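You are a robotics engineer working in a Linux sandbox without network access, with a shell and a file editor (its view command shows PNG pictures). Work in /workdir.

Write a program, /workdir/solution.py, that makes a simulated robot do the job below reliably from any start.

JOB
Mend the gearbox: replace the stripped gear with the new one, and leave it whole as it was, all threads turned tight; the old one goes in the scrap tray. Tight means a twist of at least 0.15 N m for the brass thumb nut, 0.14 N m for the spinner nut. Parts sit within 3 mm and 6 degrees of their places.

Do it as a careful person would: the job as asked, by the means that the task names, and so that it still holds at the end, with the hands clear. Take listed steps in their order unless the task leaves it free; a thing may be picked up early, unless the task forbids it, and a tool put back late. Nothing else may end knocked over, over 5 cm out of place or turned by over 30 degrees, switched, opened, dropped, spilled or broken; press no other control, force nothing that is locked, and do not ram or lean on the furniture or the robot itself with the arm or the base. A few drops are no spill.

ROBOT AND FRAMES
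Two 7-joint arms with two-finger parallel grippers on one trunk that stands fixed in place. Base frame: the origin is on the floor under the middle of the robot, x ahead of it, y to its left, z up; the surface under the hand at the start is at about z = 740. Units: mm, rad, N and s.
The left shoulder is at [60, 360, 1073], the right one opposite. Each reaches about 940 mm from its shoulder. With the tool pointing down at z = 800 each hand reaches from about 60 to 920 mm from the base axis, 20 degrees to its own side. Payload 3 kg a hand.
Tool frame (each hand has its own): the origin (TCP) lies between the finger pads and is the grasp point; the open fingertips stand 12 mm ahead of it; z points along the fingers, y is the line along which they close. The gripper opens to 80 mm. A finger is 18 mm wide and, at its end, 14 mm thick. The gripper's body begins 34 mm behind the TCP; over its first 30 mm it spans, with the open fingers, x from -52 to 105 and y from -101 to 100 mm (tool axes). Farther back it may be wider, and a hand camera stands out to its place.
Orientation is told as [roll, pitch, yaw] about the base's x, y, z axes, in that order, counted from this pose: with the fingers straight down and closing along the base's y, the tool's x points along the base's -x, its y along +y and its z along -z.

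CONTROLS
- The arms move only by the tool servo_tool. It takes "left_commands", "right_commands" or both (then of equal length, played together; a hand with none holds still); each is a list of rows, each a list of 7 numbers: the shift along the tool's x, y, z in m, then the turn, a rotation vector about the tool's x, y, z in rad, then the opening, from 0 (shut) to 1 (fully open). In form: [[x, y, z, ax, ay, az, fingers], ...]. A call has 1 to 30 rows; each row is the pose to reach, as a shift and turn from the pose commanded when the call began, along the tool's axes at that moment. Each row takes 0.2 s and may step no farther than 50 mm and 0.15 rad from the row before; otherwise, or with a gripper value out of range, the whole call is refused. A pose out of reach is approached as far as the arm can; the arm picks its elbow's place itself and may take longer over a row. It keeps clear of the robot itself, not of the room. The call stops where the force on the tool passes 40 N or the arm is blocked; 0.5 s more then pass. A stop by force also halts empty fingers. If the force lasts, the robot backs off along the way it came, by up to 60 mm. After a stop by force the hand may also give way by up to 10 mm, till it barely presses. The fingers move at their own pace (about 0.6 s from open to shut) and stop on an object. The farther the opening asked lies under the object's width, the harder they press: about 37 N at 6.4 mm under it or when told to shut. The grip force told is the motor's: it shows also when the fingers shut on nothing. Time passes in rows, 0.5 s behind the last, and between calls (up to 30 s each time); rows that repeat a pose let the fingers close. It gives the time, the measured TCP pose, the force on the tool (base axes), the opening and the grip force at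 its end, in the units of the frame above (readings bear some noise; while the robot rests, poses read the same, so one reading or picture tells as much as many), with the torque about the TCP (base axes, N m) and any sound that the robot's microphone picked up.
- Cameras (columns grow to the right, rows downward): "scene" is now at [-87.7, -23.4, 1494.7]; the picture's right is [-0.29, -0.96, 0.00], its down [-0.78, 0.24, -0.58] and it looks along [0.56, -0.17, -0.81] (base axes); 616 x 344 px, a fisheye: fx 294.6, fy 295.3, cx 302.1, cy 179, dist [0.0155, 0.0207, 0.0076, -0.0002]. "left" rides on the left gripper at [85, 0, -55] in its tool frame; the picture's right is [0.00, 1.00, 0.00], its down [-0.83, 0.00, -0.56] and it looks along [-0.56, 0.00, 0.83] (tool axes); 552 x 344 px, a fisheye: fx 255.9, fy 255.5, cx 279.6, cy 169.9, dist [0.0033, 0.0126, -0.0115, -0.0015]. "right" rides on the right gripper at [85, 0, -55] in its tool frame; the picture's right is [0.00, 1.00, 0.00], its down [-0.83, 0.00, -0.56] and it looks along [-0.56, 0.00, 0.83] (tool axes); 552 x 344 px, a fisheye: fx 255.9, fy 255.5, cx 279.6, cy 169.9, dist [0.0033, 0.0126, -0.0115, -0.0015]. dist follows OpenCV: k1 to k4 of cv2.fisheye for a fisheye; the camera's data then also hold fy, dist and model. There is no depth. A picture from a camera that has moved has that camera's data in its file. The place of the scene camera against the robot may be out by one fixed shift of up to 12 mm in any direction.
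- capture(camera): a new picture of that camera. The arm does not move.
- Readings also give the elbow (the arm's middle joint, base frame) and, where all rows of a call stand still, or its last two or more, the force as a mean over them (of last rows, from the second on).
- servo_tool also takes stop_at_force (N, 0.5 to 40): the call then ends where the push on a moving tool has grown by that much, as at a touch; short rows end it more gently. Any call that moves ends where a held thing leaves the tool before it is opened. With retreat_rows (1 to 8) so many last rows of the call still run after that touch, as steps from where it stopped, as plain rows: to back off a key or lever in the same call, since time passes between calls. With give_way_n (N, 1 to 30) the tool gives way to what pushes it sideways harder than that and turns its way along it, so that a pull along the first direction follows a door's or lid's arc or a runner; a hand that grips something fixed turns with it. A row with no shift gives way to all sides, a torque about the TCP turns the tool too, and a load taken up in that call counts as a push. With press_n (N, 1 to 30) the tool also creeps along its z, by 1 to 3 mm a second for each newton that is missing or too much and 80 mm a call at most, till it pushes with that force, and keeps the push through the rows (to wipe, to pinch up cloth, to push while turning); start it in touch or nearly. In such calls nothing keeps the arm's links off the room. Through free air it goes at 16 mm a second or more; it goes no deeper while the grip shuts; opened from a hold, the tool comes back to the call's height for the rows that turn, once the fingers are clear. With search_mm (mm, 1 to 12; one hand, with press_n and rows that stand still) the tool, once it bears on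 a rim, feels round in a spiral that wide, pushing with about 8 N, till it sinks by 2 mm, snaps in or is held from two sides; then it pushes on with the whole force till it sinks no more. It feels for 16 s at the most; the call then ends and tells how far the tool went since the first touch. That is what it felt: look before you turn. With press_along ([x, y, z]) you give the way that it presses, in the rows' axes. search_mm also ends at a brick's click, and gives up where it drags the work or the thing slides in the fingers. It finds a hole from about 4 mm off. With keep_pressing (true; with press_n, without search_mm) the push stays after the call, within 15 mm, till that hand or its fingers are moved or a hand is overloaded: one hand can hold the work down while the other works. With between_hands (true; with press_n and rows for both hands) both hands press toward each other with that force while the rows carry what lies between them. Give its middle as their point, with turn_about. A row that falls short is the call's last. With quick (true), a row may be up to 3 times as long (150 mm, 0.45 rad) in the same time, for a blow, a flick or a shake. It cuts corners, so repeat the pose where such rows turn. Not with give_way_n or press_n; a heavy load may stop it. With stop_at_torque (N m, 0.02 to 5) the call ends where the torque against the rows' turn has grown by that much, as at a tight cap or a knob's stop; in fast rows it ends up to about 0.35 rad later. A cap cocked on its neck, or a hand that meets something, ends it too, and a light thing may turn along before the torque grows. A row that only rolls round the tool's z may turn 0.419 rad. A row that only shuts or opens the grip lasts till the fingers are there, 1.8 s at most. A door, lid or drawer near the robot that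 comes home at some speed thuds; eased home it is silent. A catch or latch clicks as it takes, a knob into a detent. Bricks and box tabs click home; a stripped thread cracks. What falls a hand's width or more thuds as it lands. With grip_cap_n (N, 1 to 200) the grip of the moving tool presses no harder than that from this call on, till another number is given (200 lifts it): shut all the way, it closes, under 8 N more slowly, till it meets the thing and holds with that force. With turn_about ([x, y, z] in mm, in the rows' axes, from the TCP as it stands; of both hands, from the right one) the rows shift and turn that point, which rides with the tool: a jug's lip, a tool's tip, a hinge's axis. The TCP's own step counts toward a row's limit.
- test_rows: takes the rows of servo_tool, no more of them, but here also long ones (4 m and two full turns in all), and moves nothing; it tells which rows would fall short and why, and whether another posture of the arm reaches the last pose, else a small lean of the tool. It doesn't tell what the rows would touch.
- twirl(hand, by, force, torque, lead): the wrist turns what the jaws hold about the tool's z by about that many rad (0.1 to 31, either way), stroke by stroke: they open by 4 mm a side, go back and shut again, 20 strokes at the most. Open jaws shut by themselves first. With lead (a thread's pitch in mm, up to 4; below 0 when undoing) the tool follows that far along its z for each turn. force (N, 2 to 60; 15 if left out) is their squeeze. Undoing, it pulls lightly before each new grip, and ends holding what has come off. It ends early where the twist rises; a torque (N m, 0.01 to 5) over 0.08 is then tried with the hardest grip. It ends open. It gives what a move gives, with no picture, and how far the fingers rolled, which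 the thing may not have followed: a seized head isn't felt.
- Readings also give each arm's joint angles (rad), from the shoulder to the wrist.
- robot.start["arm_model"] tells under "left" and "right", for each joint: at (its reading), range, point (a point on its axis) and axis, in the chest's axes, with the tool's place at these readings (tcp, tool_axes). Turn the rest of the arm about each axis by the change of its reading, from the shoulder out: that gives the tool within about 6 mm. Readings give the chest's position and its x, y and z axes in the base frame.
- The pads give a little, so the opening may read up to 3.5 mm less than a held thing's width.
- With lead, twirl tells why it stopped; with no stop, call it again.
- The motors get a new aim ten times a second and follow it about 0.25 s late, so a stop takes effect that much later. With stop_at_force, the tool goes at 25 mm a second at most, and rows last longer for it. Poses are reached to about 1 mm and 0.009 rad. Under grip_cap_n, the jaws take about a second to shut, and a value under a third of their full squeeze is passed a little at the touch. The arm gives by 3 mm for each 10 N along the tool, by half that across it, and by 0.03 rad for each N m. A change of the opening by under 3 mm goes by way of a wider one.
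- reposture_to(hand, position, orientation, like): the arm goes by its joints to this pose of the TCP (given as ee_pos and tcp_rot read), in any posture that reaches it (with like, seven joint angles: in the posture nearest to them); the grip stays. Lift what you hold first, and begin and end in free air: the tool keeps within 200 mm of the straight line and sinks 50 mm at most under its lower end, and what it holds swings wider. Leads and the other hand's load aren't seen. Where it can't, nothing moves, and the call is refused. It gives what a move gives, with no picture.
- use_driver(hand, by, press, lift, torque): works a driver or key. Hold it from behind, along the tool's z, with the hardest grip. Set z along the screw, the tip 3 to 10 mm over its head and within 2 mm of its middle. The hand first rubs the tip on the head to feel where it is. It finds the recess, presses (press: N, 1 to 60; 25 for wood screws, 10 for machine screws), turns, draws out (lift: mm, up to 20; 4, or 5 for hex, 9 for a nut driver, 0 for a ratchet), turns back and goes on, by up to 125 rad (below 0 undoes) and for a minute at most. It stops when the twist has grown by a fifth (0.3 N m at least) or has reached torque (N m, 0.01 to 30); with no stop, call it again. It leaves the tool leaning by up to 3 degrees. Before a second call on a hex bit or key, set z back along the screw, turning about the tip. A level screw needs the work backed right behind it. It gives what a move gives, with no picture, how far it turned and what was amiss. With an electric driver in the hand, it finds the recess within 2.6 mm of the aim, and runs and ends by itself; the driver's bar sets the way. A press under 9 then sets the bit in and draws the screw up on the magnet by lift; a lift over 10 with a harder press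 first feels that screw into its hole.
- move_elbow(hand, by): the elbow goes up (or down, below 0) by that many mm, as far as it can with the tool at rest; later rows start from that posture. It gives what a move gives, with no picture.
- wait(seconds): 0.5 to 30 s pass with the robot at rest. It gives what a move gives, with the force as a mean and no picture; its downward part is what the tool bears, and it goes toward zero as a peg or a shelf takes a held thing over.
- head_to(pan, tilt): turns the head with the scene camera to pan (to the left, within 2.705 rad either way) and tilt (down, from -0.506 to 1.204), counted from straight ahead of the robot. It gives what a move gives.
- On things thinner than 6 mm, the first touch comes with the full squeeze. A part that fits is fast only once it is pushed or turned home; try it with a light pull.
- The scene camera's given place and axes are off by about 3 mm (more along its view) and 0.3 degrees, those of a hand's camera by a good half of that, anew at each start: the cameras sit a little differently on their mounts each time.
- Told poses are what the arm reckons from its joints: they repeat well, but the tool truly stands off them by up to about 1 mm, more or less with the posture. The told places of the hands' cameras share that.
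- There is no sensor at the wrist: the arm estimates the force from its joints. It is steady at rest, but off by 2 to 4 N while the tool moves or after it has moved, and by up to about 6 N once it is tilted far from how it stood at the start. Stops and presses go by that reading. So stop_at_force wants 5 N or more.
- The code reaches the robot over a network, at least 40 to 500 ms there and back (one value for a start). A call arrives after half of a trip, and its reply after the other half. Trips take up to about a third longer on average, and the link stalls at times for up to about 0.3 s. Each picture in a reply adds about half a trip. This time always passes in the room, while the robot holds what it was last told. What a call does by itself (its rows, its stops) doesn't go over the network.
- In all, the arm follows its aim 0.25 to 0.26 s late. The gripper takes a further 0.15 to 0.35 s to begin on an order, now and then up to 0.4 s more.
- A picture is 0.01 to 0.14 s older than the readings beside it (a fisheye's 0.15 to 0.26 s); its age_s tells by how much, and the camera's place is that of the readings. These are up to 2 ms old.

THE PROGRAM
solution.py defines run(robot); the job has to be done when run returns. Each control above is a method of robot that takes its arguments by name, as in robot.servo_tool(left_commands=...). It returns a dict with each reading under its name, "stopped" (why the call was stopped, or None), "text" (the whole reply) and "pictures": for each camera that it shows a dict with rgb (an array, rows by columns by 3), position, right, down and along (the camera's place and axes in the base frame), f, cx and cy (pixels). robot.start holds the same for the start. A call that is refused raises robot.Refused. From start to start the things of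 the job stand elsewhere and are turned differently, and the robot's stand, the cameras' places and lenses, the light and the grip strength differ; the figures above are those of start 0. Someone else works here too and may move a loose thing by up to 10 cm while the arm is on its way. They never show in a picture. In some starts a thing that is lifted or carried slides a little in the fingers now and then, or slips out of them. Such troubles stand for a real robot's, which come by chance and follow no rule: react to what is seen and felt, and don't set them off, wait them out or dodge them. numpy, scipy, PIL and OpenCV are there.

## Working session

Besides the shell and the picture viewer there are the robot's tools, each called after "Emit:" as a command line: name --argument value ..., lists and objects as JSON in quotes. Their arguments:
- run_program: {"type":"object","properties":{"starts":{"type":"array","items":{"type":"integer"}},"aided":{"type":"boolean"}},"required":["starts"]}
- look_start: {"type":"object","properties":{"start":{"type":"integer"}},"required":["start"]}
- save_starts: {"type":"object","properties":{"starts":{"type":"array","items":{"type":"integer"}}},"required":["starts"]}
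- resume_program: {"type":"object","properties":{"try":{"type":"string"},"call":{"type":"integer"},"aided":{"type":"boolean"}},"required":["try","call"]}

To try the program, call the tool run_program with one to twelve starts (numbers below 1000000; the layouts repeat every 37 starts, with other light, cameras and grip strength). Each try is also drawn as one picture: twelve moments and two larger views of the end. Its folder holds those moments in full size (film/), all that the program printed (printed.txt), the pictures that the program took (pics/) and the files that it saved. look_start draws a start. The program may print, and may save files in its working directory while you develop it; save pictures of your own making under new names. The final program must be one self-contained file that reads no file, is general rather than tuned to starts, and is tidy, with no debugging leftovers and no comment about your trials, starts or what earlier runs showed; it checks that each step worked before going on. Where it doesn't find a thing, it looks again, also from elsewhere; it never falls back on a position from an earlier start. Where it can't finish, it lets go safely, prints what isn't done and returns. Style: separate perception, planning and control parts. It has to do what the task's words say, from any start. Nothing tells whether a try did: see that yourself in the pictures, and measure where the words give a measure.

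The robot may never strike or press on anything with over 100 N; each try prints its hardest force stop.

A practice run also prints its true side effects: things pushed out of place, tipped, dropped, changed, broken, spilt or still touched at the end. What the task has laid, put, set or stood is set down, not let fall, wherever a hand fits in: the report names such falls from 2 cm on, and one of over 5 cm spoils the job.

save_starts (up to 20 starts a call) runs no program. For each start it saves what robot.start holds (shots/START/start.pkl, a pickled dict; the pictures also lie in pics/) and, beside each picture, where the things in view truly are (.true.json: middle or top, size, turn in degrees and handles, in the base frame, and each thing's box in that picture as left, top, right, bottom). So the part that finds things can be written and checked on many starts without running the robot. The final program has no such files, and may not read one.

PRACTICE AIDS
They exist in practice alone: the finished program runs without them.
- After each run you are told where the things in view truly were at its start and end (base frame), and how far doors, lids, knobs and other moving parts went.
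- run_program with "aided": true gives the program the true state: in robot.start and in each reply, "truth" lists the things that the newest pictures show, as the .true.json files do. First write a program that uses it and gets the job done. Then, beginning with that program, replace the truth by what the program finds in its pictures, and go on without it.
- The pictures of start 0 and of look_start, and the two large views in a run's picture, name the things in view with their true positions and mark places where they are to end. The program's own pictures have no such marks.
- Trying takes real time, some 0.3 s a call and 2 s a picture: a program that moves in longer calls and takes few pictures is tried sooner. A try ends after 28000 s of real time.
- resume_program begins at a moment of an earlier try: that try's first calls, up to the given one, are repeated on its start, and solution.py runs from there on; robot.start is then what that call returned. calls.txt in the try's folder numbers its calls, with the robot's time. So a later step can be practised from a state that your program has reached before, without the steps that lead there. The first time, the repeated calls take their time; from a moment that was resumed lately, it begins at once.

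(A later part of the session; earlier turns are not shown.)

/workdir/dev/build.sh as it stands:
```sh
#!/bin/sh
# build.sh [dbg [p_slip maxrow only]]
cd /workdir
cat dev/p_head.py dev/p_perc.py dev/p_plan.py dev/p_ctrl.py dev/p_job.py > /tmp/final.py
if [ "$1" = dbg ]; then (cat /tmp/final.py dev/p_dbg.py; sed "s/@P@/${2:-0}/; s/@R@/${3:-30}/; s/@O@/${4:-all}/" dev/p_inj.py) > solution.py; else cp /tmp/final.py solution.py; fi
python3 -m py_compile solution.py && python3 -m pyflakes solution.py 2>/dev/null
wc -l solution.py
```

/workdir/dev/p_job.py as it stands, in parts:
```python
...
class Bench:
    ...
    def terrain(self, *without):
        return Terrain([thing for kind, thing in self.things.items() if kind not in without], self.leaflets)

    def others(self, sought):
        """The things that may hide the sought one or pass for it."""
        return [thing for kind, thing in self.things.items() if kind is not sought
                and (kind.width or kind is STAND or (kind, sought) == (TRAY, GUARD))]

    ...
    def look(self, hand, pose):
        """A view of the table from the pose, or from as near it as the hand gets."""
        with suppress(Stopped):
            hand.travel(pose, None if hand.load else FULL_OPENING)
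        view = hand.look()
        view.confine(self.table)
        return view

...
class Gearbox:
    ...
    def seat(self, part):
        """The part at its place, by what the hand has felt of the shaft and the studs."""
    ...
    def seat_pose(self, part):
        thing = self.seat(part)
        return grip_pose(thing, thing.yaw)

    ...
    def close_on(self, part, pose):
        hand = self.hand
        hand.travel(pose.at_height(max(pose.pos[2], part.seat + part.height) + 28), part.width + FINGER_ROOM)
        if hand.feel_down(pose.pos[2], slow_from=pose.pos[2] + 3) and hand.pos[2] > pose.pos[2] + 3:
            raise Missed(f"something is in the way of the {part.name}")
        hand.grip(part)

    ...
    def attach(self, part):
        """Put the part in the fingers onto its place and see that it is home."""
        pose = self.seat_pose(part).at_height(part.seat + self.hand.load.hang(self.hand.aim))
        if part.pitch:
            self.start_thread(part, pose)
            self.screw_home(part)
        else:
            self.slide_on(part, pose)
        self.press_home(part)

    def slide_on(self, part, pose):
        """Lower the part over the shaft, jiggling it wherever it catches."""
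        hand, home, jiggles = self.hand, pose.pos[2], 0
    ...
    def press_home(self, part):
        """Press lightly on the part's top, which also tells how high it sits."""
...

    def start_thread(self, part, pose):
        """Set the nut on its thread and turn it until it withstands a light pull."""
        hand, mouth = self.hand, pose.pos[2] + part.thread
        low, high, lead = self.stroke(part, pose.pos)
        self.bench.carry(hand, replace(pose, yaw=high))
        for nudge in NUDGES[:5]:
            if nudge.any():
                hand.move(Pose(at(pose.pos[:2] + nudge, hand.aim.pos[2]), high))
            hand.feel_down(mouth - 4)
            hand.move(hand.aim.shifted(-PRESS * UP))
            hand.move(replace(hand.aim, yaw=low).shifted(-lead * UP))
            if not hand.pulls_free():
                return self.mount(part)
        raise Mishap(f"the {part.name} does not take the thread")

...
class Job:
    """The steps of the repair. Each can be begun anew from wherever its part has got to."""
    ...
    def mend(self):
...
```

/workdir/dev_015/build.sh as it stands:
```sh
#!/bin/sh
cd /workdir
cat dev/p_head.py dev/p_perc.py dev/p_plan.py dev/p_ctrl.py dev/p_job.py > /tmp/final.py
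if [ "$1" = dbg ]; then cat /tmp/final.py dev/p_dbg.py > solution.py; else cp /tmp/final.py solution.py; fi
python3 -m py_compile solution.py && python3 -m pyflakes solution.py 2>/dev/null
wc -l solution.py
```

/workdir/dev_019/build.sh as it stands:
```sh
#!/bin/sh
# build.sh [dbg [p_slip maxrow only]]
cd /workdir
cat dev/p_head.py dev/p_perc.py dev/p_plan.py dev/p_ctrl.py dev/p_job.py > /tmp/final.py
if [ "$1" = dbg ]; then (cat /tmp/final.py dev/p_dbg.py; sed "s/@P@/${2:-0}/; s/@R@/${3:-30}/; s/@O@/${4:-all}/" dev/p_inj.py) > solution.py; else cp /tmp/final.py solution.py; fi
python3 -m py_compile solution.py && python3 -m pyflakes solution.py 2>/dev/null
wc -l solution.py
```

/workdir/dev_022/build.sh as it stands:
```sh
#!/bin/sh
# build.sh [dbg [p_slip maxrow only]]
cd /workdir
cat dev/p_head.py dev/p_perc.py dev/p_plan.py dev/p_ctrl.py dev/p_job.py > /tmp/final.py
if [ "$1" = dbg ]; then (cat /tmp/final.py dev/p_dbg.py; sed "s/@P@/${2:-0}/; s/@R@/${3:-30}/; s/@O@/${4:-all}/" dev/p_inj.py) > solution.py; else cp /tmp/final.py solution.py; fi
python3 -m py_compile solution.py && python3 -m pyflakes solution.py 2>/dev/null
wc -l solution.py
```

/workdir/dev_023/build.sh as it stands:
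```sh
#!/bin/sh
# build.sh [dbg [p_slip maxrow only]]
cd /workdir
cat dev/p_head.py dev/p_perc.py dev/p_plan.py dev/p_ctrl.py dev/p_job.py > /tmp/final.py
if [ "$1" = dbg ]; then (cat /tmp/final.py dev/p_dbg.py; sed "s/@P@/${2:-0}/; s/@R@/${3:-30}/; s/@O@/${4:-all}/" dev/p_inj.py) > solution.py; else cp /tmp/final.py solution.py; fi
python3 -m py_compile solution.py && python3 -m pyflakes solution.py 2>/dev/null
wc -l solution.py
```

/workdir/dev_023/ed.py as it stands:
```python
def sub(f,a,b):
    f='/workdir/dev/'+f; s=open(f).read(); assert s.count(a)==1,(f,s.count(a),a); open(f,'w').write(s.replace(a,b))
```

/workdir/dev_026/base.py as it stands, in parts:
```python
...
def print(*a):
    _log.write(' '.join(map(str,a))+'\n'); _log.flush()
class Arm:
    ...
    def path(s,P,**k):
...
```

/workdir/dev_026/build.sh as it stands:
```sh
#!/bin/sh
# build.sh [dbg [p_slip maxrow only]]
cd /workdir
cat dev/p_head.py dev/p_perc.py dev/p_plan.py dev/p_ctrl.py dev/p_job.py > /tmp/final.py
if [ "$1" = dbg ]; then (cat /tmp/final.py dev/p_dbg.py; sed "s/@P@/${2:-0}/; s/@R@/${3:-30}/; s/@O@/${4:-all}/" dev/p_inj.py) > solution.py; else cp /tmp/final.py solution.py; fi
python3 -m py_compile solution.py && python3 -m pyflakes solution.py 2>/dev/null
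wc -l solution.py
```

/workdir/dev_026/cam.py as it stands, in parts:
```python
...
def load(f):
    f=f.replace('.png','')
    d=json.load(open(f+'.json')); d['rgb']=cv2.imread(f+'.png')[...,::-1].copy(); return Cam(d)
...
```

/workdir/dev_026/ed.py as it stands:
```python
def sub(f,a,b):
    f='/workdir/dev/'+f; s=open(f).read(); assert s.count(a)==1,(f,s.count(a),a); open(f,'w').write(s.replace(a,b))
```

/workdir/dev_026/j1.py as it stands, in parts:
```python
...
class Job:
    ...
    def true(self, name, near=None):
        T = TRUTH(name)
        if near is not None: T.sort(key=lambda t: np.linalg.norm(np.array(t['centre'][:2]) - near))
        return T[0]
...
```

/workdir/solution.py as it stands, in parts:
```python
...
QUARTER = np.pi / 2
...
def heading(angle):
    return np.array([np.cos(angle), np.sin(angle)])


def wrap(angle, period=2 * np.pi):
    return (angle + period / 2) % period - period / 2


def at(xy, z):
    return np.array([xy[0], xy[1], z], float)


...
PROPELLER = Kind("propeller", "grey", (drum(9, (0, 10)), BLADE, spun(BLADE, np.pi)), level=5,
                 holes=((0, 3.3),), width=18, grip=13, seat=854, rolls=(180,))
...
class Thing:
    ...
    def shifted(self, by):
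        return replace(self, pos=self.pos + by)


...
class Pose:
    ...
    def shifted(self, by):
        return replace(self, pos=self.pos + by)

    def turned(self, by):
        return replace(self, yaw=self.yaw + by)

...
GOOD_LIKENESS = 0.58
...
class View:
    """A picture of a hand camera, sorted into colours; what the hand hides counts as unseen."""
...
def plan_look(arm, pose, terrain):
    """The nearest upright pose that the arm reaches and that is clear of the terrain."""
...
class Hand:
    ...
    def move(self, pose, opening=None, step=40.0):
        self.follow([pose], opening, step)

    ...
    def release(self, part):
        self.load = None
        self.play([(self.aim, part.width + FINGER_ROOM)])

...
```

```bash
cd /workdir && python3 - <<'EOF'
import sys
sys.path.insert(0,'/workdir/dev')
from ed import sub
sub('p_job.py', '''            self.slide_on(part, pose)
        self.press_home(part)
''', '''            self.slide_on(part, pose)
        self.press_home(part)
        if part is PROPELLER:
            self.line_up(part)
''')
sub('p_job.py', '''    def start_thread(self, part, pose):''', '''    def line_up(self, part):
        """A part held by its hub can twist in the fingers; if it has, turn it back on the shaft."""
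        hand, bench, pose = self.hand, self.bench, self.seat_pose(part)
        above = plan_look(hand.arm, pose.shifted(at(20 * heading(pose.yaw), 100)), bench.terrain())
        for _ in range(3):
            likeness, thing = bench.look(hand, above).find(self.seat(part), 5, bench.others(part))
            twist = wrap(thing.yaw - pose.yaw, np.pi)
            if likeness < GOOD_LIKENESS or abs(twist) < 0.04:
                return
            self.close_on(part, pose.turned(twist))
            hand.move(hand.aim.turned(-twist))
            hand.release(part)

    def start_thread(self, part, pose):''')
EOF
sh dev/build.sh && cat >> solution.py <<'EOF'

def run(robot):
    job = Job(robot)
    job.steps = job.steps[:1]
    job.mend()
    g, hand = job.gearbox, job.worker
    find = View.find
    def spy(self, guess, *a, **k):
        l, t = find(self, guess, *a, **k)
        tr = [x['yaw'] for x in robot.wait(seconds=0.5).get('truth', []) if 'flyer' in x['name'] and 'centre' in x]
        print('  seen %.2f yaw %.1f true %s' % (l, np.degrees(wrap(t.yaw + QUARTER, np.pi) - QUARTER), tr))
        return l, t
    View.find = spy
    for turn in (0, 0.09, -0.07, 0.5):
        print('turn', turn)
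        if turn:
            g.close_on(PROPELLER, g.seat_pose(PROPELLER)); hand.move(hand.aim.turned(turn)); hand.release(PROPELLER)
        g.line_up(PROPELLER)
EOF
```

```text
1914 solution.py
```

Emit:
run_program --starts '[161,158,5,12,20,24]' --aided true

```text
start 161: the program ran to its end; ended at 224 s after 119 calls; force stops 0; side effects: none; picture: runs/040_start161/film.png
truly, at the start (base frame, mm): new gear middle [653.0, 17.0, 763.0], turned -85.0 degrees; gear guard middle [800.0, 100.0, 826.0], turned -90.0 degrees; slow flyer propeller middle [800.0, 100.0, 859.0], turned -90.0 degrees; brass thumb nut middle [800.0, 156.0, 837.0], turned -90.0 degrees; brass thumb nut middle [800.0, 44.0, 837.0], turned -90.0 degrees; spinner nut middle [800.0, 100.0, 880.0], turned -90.0 degrees; stripped gear middle [800.0, 100.0, 831.0], turned -90.0 degrees; scrap tray top [704.0, -190.0, 744.0], turned 174.0 degrees; scrap tray middle [704.0, -190.0, 754.0], turned 174.0 degrees; drive parts board middle [780.0, 365.0, 752.0], turned -90.0 degrees
truly, at the end (base frame, mm): new gear middle [653.0, 17.0, 763.0], turned -85.0 degrees; gear guard middle [800.0, 100.0, 826.0], turned -90.0 degrees; slow flyer propeller middle [800.0, 100.0, 859.0], turned -91.0 degrees; brass thumb nut middle [800.0, 156.0, 837.0], turned -90.0 degrees; brass thumb nut middle [800.0, 44.0, 837.0], turned -90.0 degrees; spinner nut middle [673.0, 367.0, 765.0], turned 6.0 degrees; stripped gear middle [800.0, 100.0, 831.0], turned -90.0 degrees; scrap tray top [704.0, -190.0, 744.0], turned 174.0 degrees; quad propeller middle [706.0, -460.0, 763.0], turned -90.0 degrees; leaflet middle [1029.0, 186.0, 873.0], turned -88.0 degrees; quad propeller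 middle [762.0, -460.0, 763.0], turned -90.0 degrees; propeller board middle [790.0, -460.0, 752.0], turned -90.0 degrees; quad propeller middle [818.0, -460.0, 763.0], turned -90.0 degrees; quad propeller middle [874.0, -460.0, 763.0], turned -90.0 degrees; scrap tray middle [704.0, -190.0, 754.0], turned 174.0 degrees; drive parts board middle [780.0, 365.0, 752.0], turned -90.0 degrees
turn 0
  seen 0.96 yaw -89.2 true [-90.0]
turn 0.09
  seen 0.95 yaw -84.2 true [-85.0]
  seen 0.95 yaw -90.2 true [-91.0]
turn -0.07
  seen 0.89 yaw -94.2 true [-95.0]
  seen 0.95 yaw -89.7 true [-91.0]
turn 0.5
  seen 0.95 yaw -60.7 true [-62.0]
  seen 0.94 yaw -90.2 true [-91.0]

start 158: the program ran to its end; ended at 202 s after 119 calls; force stops 0; side effects: none; picture: runs/040_start158/film.png
truly, at the start (base frame, mm): new gear middle [764.0, -35.0, 763.0], turned -43.0 degrees; gear guard middle [750.0, 250.0, 826.0], turned -90.0 degrees; slow flyer propeller middle [750.0, 250.0, 859.0], turned -90.0 degrees; brass thumb nut middle [750.0, 306.0, 837.0], turned -90.0 degrees; brass thumb nut middle [750.0, 194.0, 837.0], turned -90.0 degrees; spinner nut middle [750.0, 250.0, 880.0], turned -90.0 degrees; stripped gear middle [750.0, 250.0, 831.0], turned -90.0 degrees; scrap tray top [629.0, 121.0, 744.0], turned 115.0 degrees; quad propeller middle [656.0, -310.0, 763.0], turned -90.0 degrees; quad propeller middle [712.0, -310.0, 763.0], turned -90.0 degrees; quad propeller middle [768.0, -310.0, 763.0], turned -90.0 degrees; propeller board middle [740.0, -310.0, 752.0], turned -90.0 degrees; quad propeller middle [824.0, -310.0, 763.0], turned -90.0 degrees; scrap tray middle [629.0, 121.0, 754.0], turned 115.0 degrees
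truly, at the end (base frame, mm): new gear middle [764.0, -35.0, 763.0], turned -43.0 degrees; gear guard middle [750.0, 250.0, 826.0], turned -90.0 degrees; slow flyer propeller middle [750.0, 249.0, 859.0], turned -91.0 degrees; brass thumb nut middle [750.0, 306.0, 837.0], turned -90.0 degrees; brass thumb nut middle [750.0, 194.0, 837.0], turned -90.0 degrees; spinner nut middle [627.0, 515.0, 765.0], turned 8.0 degrees; stripped gear middle [750.0, 250.0, 831.0], turned -90.0 degrees; scrap tray top [629.0, 121.0, 744.0], turned 115.0 degrees; scrap tray middle [629.0, 121.0, 754.0], turned 115.0 degrees; quadcopter frame middle [750.0, -550.0, 767.0], turned -90.0 degrees; leaflet middle [1019.0, 262.0, 873.0], turned -88.0 degrees; quad propeller middle [656.0, -310.0, 763.0], turned -90.0 degrees; quad propeller middle [712.0, -310.0, 763.0], turned -90.0 degrees; alloy thumb nut middle [643.0, -745.0, 757.0], turned -90.0 degrees; spacer sleeve middle [695.0, -745.0, 763.0], turned -90.0 degrees; quad propeller middle [768.0, -310.0, 763.0], turned -90.0 degrees
turn 0
  seen 0.92 yaw -89.3 true [-90.0]
turn 0.09
  seen 0.89 yaw -83.8 true [-85.0]
  seen 0.93 yaw -89.8 true [-91.0]
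turn -0.07
  seen 0.84 yaw -94.3 true [-95.0]
  seen 0.93 yaw -90.3 true [-91.0]
turn 0.5
  seen 0.95 yaw -60.8 true [-62.0]
  seen 0.93 yaw -90.8 true [-91.0]

start 5: the program ran to its end; ended at 208 s after 119 calls; force stops 0; side effects: none; picture: runs/040_start5/film.png
truly, at the start (base frame, mm): new gear middle [618.0, 12.0, 763.0], turned -116.0 degrees; gear guard middle [750.0, 100.0, 826.0], turned -90.0 degrees; slow flyer propeller middle [750.0, 100.0, 859.0], turned -90.0 degrees; brass thumb nut middle [750.0, 156.0, 837.0], turned -90.0 degrees; brass thumb nut middle [750.0, 44.0, 837.0], turned -90.0 degrees; spinner nut middle [750.0, 100.0, 880.0], turned -90.0 degrees; stripped gear middle [750.0, 100.0, 831.0], turned -90.0 degrees; scrap tray top [810.0, -155.0, 744.0], turned -90.0 degrees; drive parts board middle [730.0, 365.0, 752.0], turned -90.0 degrees; scrap tray middle [810.0, -155.0, 754.0], turned -90.0 degrees
truly, at the end (base frame, mm): new gear middle [618.0, 12.0, 763.0], turned -116.0 degrees; gear guard middle [750.0, 100.0, 826.0], turned -90.0 degrees; slow flyer propeller middle [750.0, 100.0, 859.0], turned -91.0 degrees; brass thumb nut middle [750.0, 156.0, 837.0], turned -90.0 degrees; brass thumb nut middle [750.0, 44.0, 837.0], turned -90.0 degrees; spinner nut middle [625.0, 366.0, 765.0], turned 7.0 degrees; stripped gear middle [750.0, 100.0, 831.0], turned -90.0 degrees; scrap tray top [810.0, -155.0, 744.0], turned -90.0 degrees; quad propeller middle [656.0, -460.0, 763.0], turned -90.0 degrees; quad propeller middle [712.0, -460.0, 763.0], turned -90.0 degrees; quad propeller middle [768.0, -460.0, 763.0], turned -90.0 degrees; propeller board middle [740.0, -460.0, 752.0],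 turned -90.0 degrees; leaflet middle [1037.0, 174.0, 873.0], turned -80.0 degrees; scrap tray middle [810.0, -155.0, 754.0], turned -90.0 degrees; quad propeller middle [824.0, -460.0, 763.0], turned -90.0 degrees; quadcopter frame middle [750.0, -700.0, 767.0], turned -90.0 degrees
turn 0
  seen 0.92 yaw -89.2 true [-90.0]
turn 0.09
  seen 0.89 yaw -84.7 true [-85.0]
  seen 0.92 yaw -89.2 true [-90.0]
turn -0.07
  seen 0.88 yaw -92.7 true [-94.0]
  seen 0.92 yaw -89.7 true [-91.0]
turn 0.5
  seen 0.94 yaw -61.2 true [-62.0]
  seen 0.93 yaw -90.2 true [-91.0]

start 12: the program ran to its end; ended at 234 s after 119 calls; force stops 0; side effects: none; picture: runs/040_start12/film.png
truly, at the start (base frame, mm): new gear middle [683.0, -158.0, 763.0], turned -82.0 degrees; gear guard middle [800.0, 100.0, 826.0], turned -90.0 degrees; slow flyer propeller middle [800.0, 100.0, 859.0], turned -90.0 degrees; brass thumb nut middle [800.0, 156.0, 837.0], turned -90.0 degrees; brass thumb nut middle [800.0, 44.0, 837.0], turned -90.0 degrees; spinner nut middle [800.0, 100.0, 880.0], turned -90.0 degrees; stripped gear middle [800.0, 100.0, 831.0], turned -90.0 degrees; scrap tray top [860.0, -155.0, 744.0], turned -90.0 degrees
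truly, at the end (base frame, mm): new gear middle [683.0, -158.0, 763.0], turned -82.0 degrees; gear guard middle [800.0, 100.0, 826.0], turned -90.0 degrees; slow flyer propeller middle [800.0, 99.0, 859.0], turned -91.0 degrees; brass thumb nut middle [800.0, 156.0, 837.0], turned -90.0 degrees; brass thumb nut middle [800.0, 44.0, 837.0], turned -90.0 degrees; spinner nut middle [676.0, 366.0, 765.0], turned 6.0 degrees; stripped gear middle [800.0, 100.0, 831.0], turned -90.0 degrees; scrap tray top [860.0, -155.0, 744.0], turned -90.0 degrees; quad propeller middle [706.0, -460.0, 763.0], turned -90.0 degrees; leaflet middle [1053.0, 112.0, 873.0], turned -93.0 degrees; quad propeller middle [762.0, -460.0, 763.0], turned -90.0 degrees; propeller board middle [790.0, -460.0, 752.0], turned -90.0 degrees; quad propeller middle [818.0, -460.0, 763.0], turned -90.0 degrees; scrap tray middle [860.0, -155.0, 754.0], turned -90.0 degrees; drive parts board middle [780.0, 365.0, 752.0], turned -90.0 degrees; quad propeller middle [874.0, -460.0, 763.0], turned -90.0 degrees
turn 0
  seen 0.93 yaw -88.8 true [-90.0]
turn 0.09
  seen 0.88 yaw -83.8 true [-85.0]
  seen 0.93 yaw -90.3 true [-91.0]
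turn -0.07
  seen 0.87 yaw -94.8 true [-96.0]
  seen 0.92 yaw -90.3 true [-91.0]
turn 0.5
  seen 0.95 yaw -61.8 true [-63.0]
  seen 0.93 yaw -90.3 true [-91.0]

start 20: the program ran to its end; ended at 229 s after 119 calls; force stops 0; side effects: none; picture: runs/040_start20/film.png
truly, at the start (base frame, mm): new gear middle [617.0, -59.0, 763.0], turned 23.0 degrees; gear guard middle [750.0, 200.0, 826.0], turned -90.0 degrees; slow flyer propeller middle [750.0, 200.0, 859.0], turned -90.0 degrees; brass thumb nut middle [750.0, 256.0, 837.0], turned -90.0 degrees; brass thumb nut middle [750.0, 144.0, 837.0], turned -90.0 degrees; spinner nut middle [750.0, 200.0, 880.0], turned -90.0 degrees; stripped gear middle [750.0, 200.0, 831.0], turned -90.0 degrees; scrap tray top [810.0, -55.0, 744.0], turned -90.0 degrees; scrap tray middle [810.0, -55.0, 754.0], turned -90.0 degrees; quad propeller middle [656.0, -360.0, 763.0], turned -90.0 degrees; quad propeller middle [712.0, -360.0, 763.0], turned -90.0 degrees; quad propeller middle [768.0, -360.0, 763.0], turned -90.0 degrees; propeller board middle [740.0, -360.0, 752.0], turned -90.0 degrees; quad propeller middle [824.0, -360.0, 763.0], turned -90.0 degrees
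truly, at the end (base frame, mm): new gear middle [617.0, -59.0, 763.0], turned 23.0 degrees; gear guard middle [750.0, 200.0, 826.0], turned -90.0 degrees; slow flyer propeller middle [750.0, 200.0, 859.0], turned -92.0 degrees; brass thumb nut middle [750.0, 256.0, 837.0], turned -90.0 degrees; brass thumb nut middle [750.0, 144.0, 837.0], turned -90.0 degrees; spinner nut middle [626.0, 465.0, 765.0], turned 9.0 degrees; stripped gear middle [750.0, 200.0, 831.0], turned -90.0 degrees; scrap tray top [810.0, -55.0, 744.0], turned -90.0 degrees; quad propeller middle [656.0, -360.0, 763.0], turned -90.0 degrees; quadcopter frame middle [750.0, -600.0, 767.0], turned -90.0 degrees; quad propeller middle [712.0, -360.0, 763.0], turned -90.0 degrees; scrap tray middle [810.0, -55.0, 754.0], turned -90.0 degrees; leaflet middle [1048.0, 114.0, 873.0], turned -93.0 degrees; quad propeller middle [768.0, -360.0, 763.0], turned -90.0 degrees; propeller board middle [740.0, -360.0, 752.0], turned -90.0 degrees; quad propeller middle [824.0, -360.0, 763.0], turned -90.0 degrees
turn 0
  seen 0.93 yaw -89.2 true [-90.0]
turn 0.09
  seen 0.91 yaw -83.7 true [-85.0]
  seen 0.93 yaw -89.7 true [-91.0]
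turn -0.07
  seen 0.84 yaw -94.2 true [-95.0]
  seen 0.92 yaw -89.7 true [-91.0]
turn 0.5
  seen 0.94 yaw -60.7 true [-62.0]
  seen 0.91 yaw -90.2 true [-92.0]

start 24: the program ran to its end; ended at 200 s after 119 calls; force stops 0; side effects: none; picture: runs/040_start24/film.png
truly, at the start (base frame, mm): new gear middle [671.0, 82.0, 763.0], turned -145.0 degrees; gear guard middle [750.0, 200.0, 826.0], turned -90.0 degrees; slow flyer propeller middle [750.0, 200.0, 859.0], turned -90.0 degrees; brass thumb nut middle [750.0, 256.0, 837.0], turned -90.0 degrees; brass thumb nut middle [750.0, 144.0, 837.0], turned -90.0 degrees; spinner nut middle [750.0, 200.0, 880.0], turned -90.0 degrees; stripped gear middle [750.0, 200.0, 831.0], turned -90.0 degrees; scrap tray top [810.0, -55.0, 744.0], turned -90.0 degrees
truly, at the end (base frame, mm): new gear middle [671.0, 82.0, 763.0], turned -145.0 degrees; gear guard middle [750.0, 200.0, 826.0], turned -90.0 degrees; slow flyer propeller middle [750.0, 199.0, 859.0], turned -91.0 degrees; brass thumb nut middle [750.0, 256.0, 837.0], turned -90.0 degrees; brass thumb nut middle [750.0, 144.0, 837.0], turned -90.0 degrees; spinner nut middle [625.0, 466.0, 765.0], turned 8.0 degrees; stripped gear middle [750.0, 200.0, 831.0], turned -90.0 degrees; scrap tray top [810.0, -55.0, 744.0], turned -90.0 degrees; leaflet middle [970.0, 269.0, 873.0], turned -89.0 degrees; quad propeller middle [656.0, -360.0, 763.0], turned -90.0 degrees; quadcopter frame middle [750.0, -600.0, 767.0], turned -90.0 degrees; quad propeller middle [712.0, -360.0, 763.0], turned -90.0 degrees; scrap tray middle [810.0, -55.0, 754.0], turned -90.0 degrees; quad propeller middle [768.0, -360.0, 763.0], turned -90.0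 degrees; propeller board middle [740.0, -360.0, 752.0], turned -90.0 degrees; quad propeller middle [824.0, -360.0, 763.0], turned -90.0 degrees
turn 0
  seen 0.91 yaw -89.0 true [-90.0]
turn 0.09
  seen 0.84 yaw -84.5 true [-85.0]
  seen 0.91 yaw -89.5 true [-90.0]
turn -0.07
  seen 0.84 yaw -93.5 true [-94.0]
  seen 0.90 yaw -90.0 true [-91.0]
turn 0.5
  seen 0.94 yaw -61.0 true [-62.0]
  seen 0.90 yaw -90.0 true [-91.0]
```

```bash
cd /workdir && cp -r dev dev_040 && sh dev/build.sh dbg 0 && python3 - <<'EOF'
import json,glob
for s in range(27):
    f=glob.glob(f'shots/{s}/pics/*.true.json')
    got={}
    for x in f:
        d=json.load(open(x)); d=d if isinstance(d,list) else d.get('things',d)
        for t in d:
            if 'centre' in t: got[t['name']]=t['centre']
    print(s, [ (k[:6],[round(a) for a in v[:2]]) for k,v in got.items() if k in('gear guard','new gear','scrap tray')])
EOF
```

```text
2010 solution.py
0 [('new ge', [609, 88]), ('gear g', [750, 100]), ('scrap ', [703, -136])]
1 [('new ge', [672, 103]), ('gear g', [750, 250]), ('scrap ', [810, -5])]
2 [('new ge', [646, 245]), ('gear g', [750, 300])]
3 [('new ge', [648, 177]), ('gear g', [750, 100]), ('scrap ', [810, -155])]
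4 [('new ge', [686, -99]), ('gear g', [750, 200]), ('scrap ', [810, -55])]
5 [('new ge', [618, 12]), ('gear g', [750, 100]), ('scrap ', [810, -155])]
6 [('new ge', [600, -20]), ('gear g', [750, 150])]
7 [('new ge', [626, 93]), ('gear g', [750, 150]), ('scrap ', [810, -105])]
8 [('new ge', [858, 82]), ('gear g', [750, 150]), ('scrap ', [715, -86])]
9 [('new ge', [638, 216]), ('gear g', [750, 100]), ('scrap ', [746, -102])]
10 [('new ge', [764, -35]), ('gear g', [750, 250]), ('scrap ', [629, 121])]
11 [('new ge', [617, 183]), ('gear g', [750, 200]), ('scrap ', [810, -55])]
12 [('new ge', [683, -158]), ('gear g', [800, 100])]
13 [('new ge', [653, 17]), ('gear g', [800, 100]), ('scrap ', [704, -190])]
14 [('new ge', [651, -54]), ('gear g', [750, 150])]
15 [('new ge', [657, -3]), ('gear g', [750, 250])]
16 [('new ge', [651, -37]), ('gear g', [750, 100])]
17 [('new ge', [644, 32]), ('gear g', [800, 200])]
18 [('new ge', [603, 35]), ('gear g', [750, 150]), ('scrap ', [743, -49])]
19 [('new ge', [673, 215]), ('gear g', [750, 100]), ('scrap ', [810, -155])]
20 [('new ge', [617, -59]), ('gear g', [750, 200]), ('scrap ', [810, -55])]
21 [('new ge', [686, -50]), ('gear g', [750, 100])]
22 [('new ge', [639, 167]), ('gear g', [750, 250]), ('scrap ', [810, -5])]
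23 [('new ge', [743, 18]), ('gear g', [800, 200]), ('scrap ', [860, -55])]
24 [('new ge', [671, 82]), ('gear g', [750, 200])]
25 [('new ge', [620, -72]), ('gear g', [750, 150])]
26 [('new ge', [686, 57]), ('gear g', [800, 150])]
```

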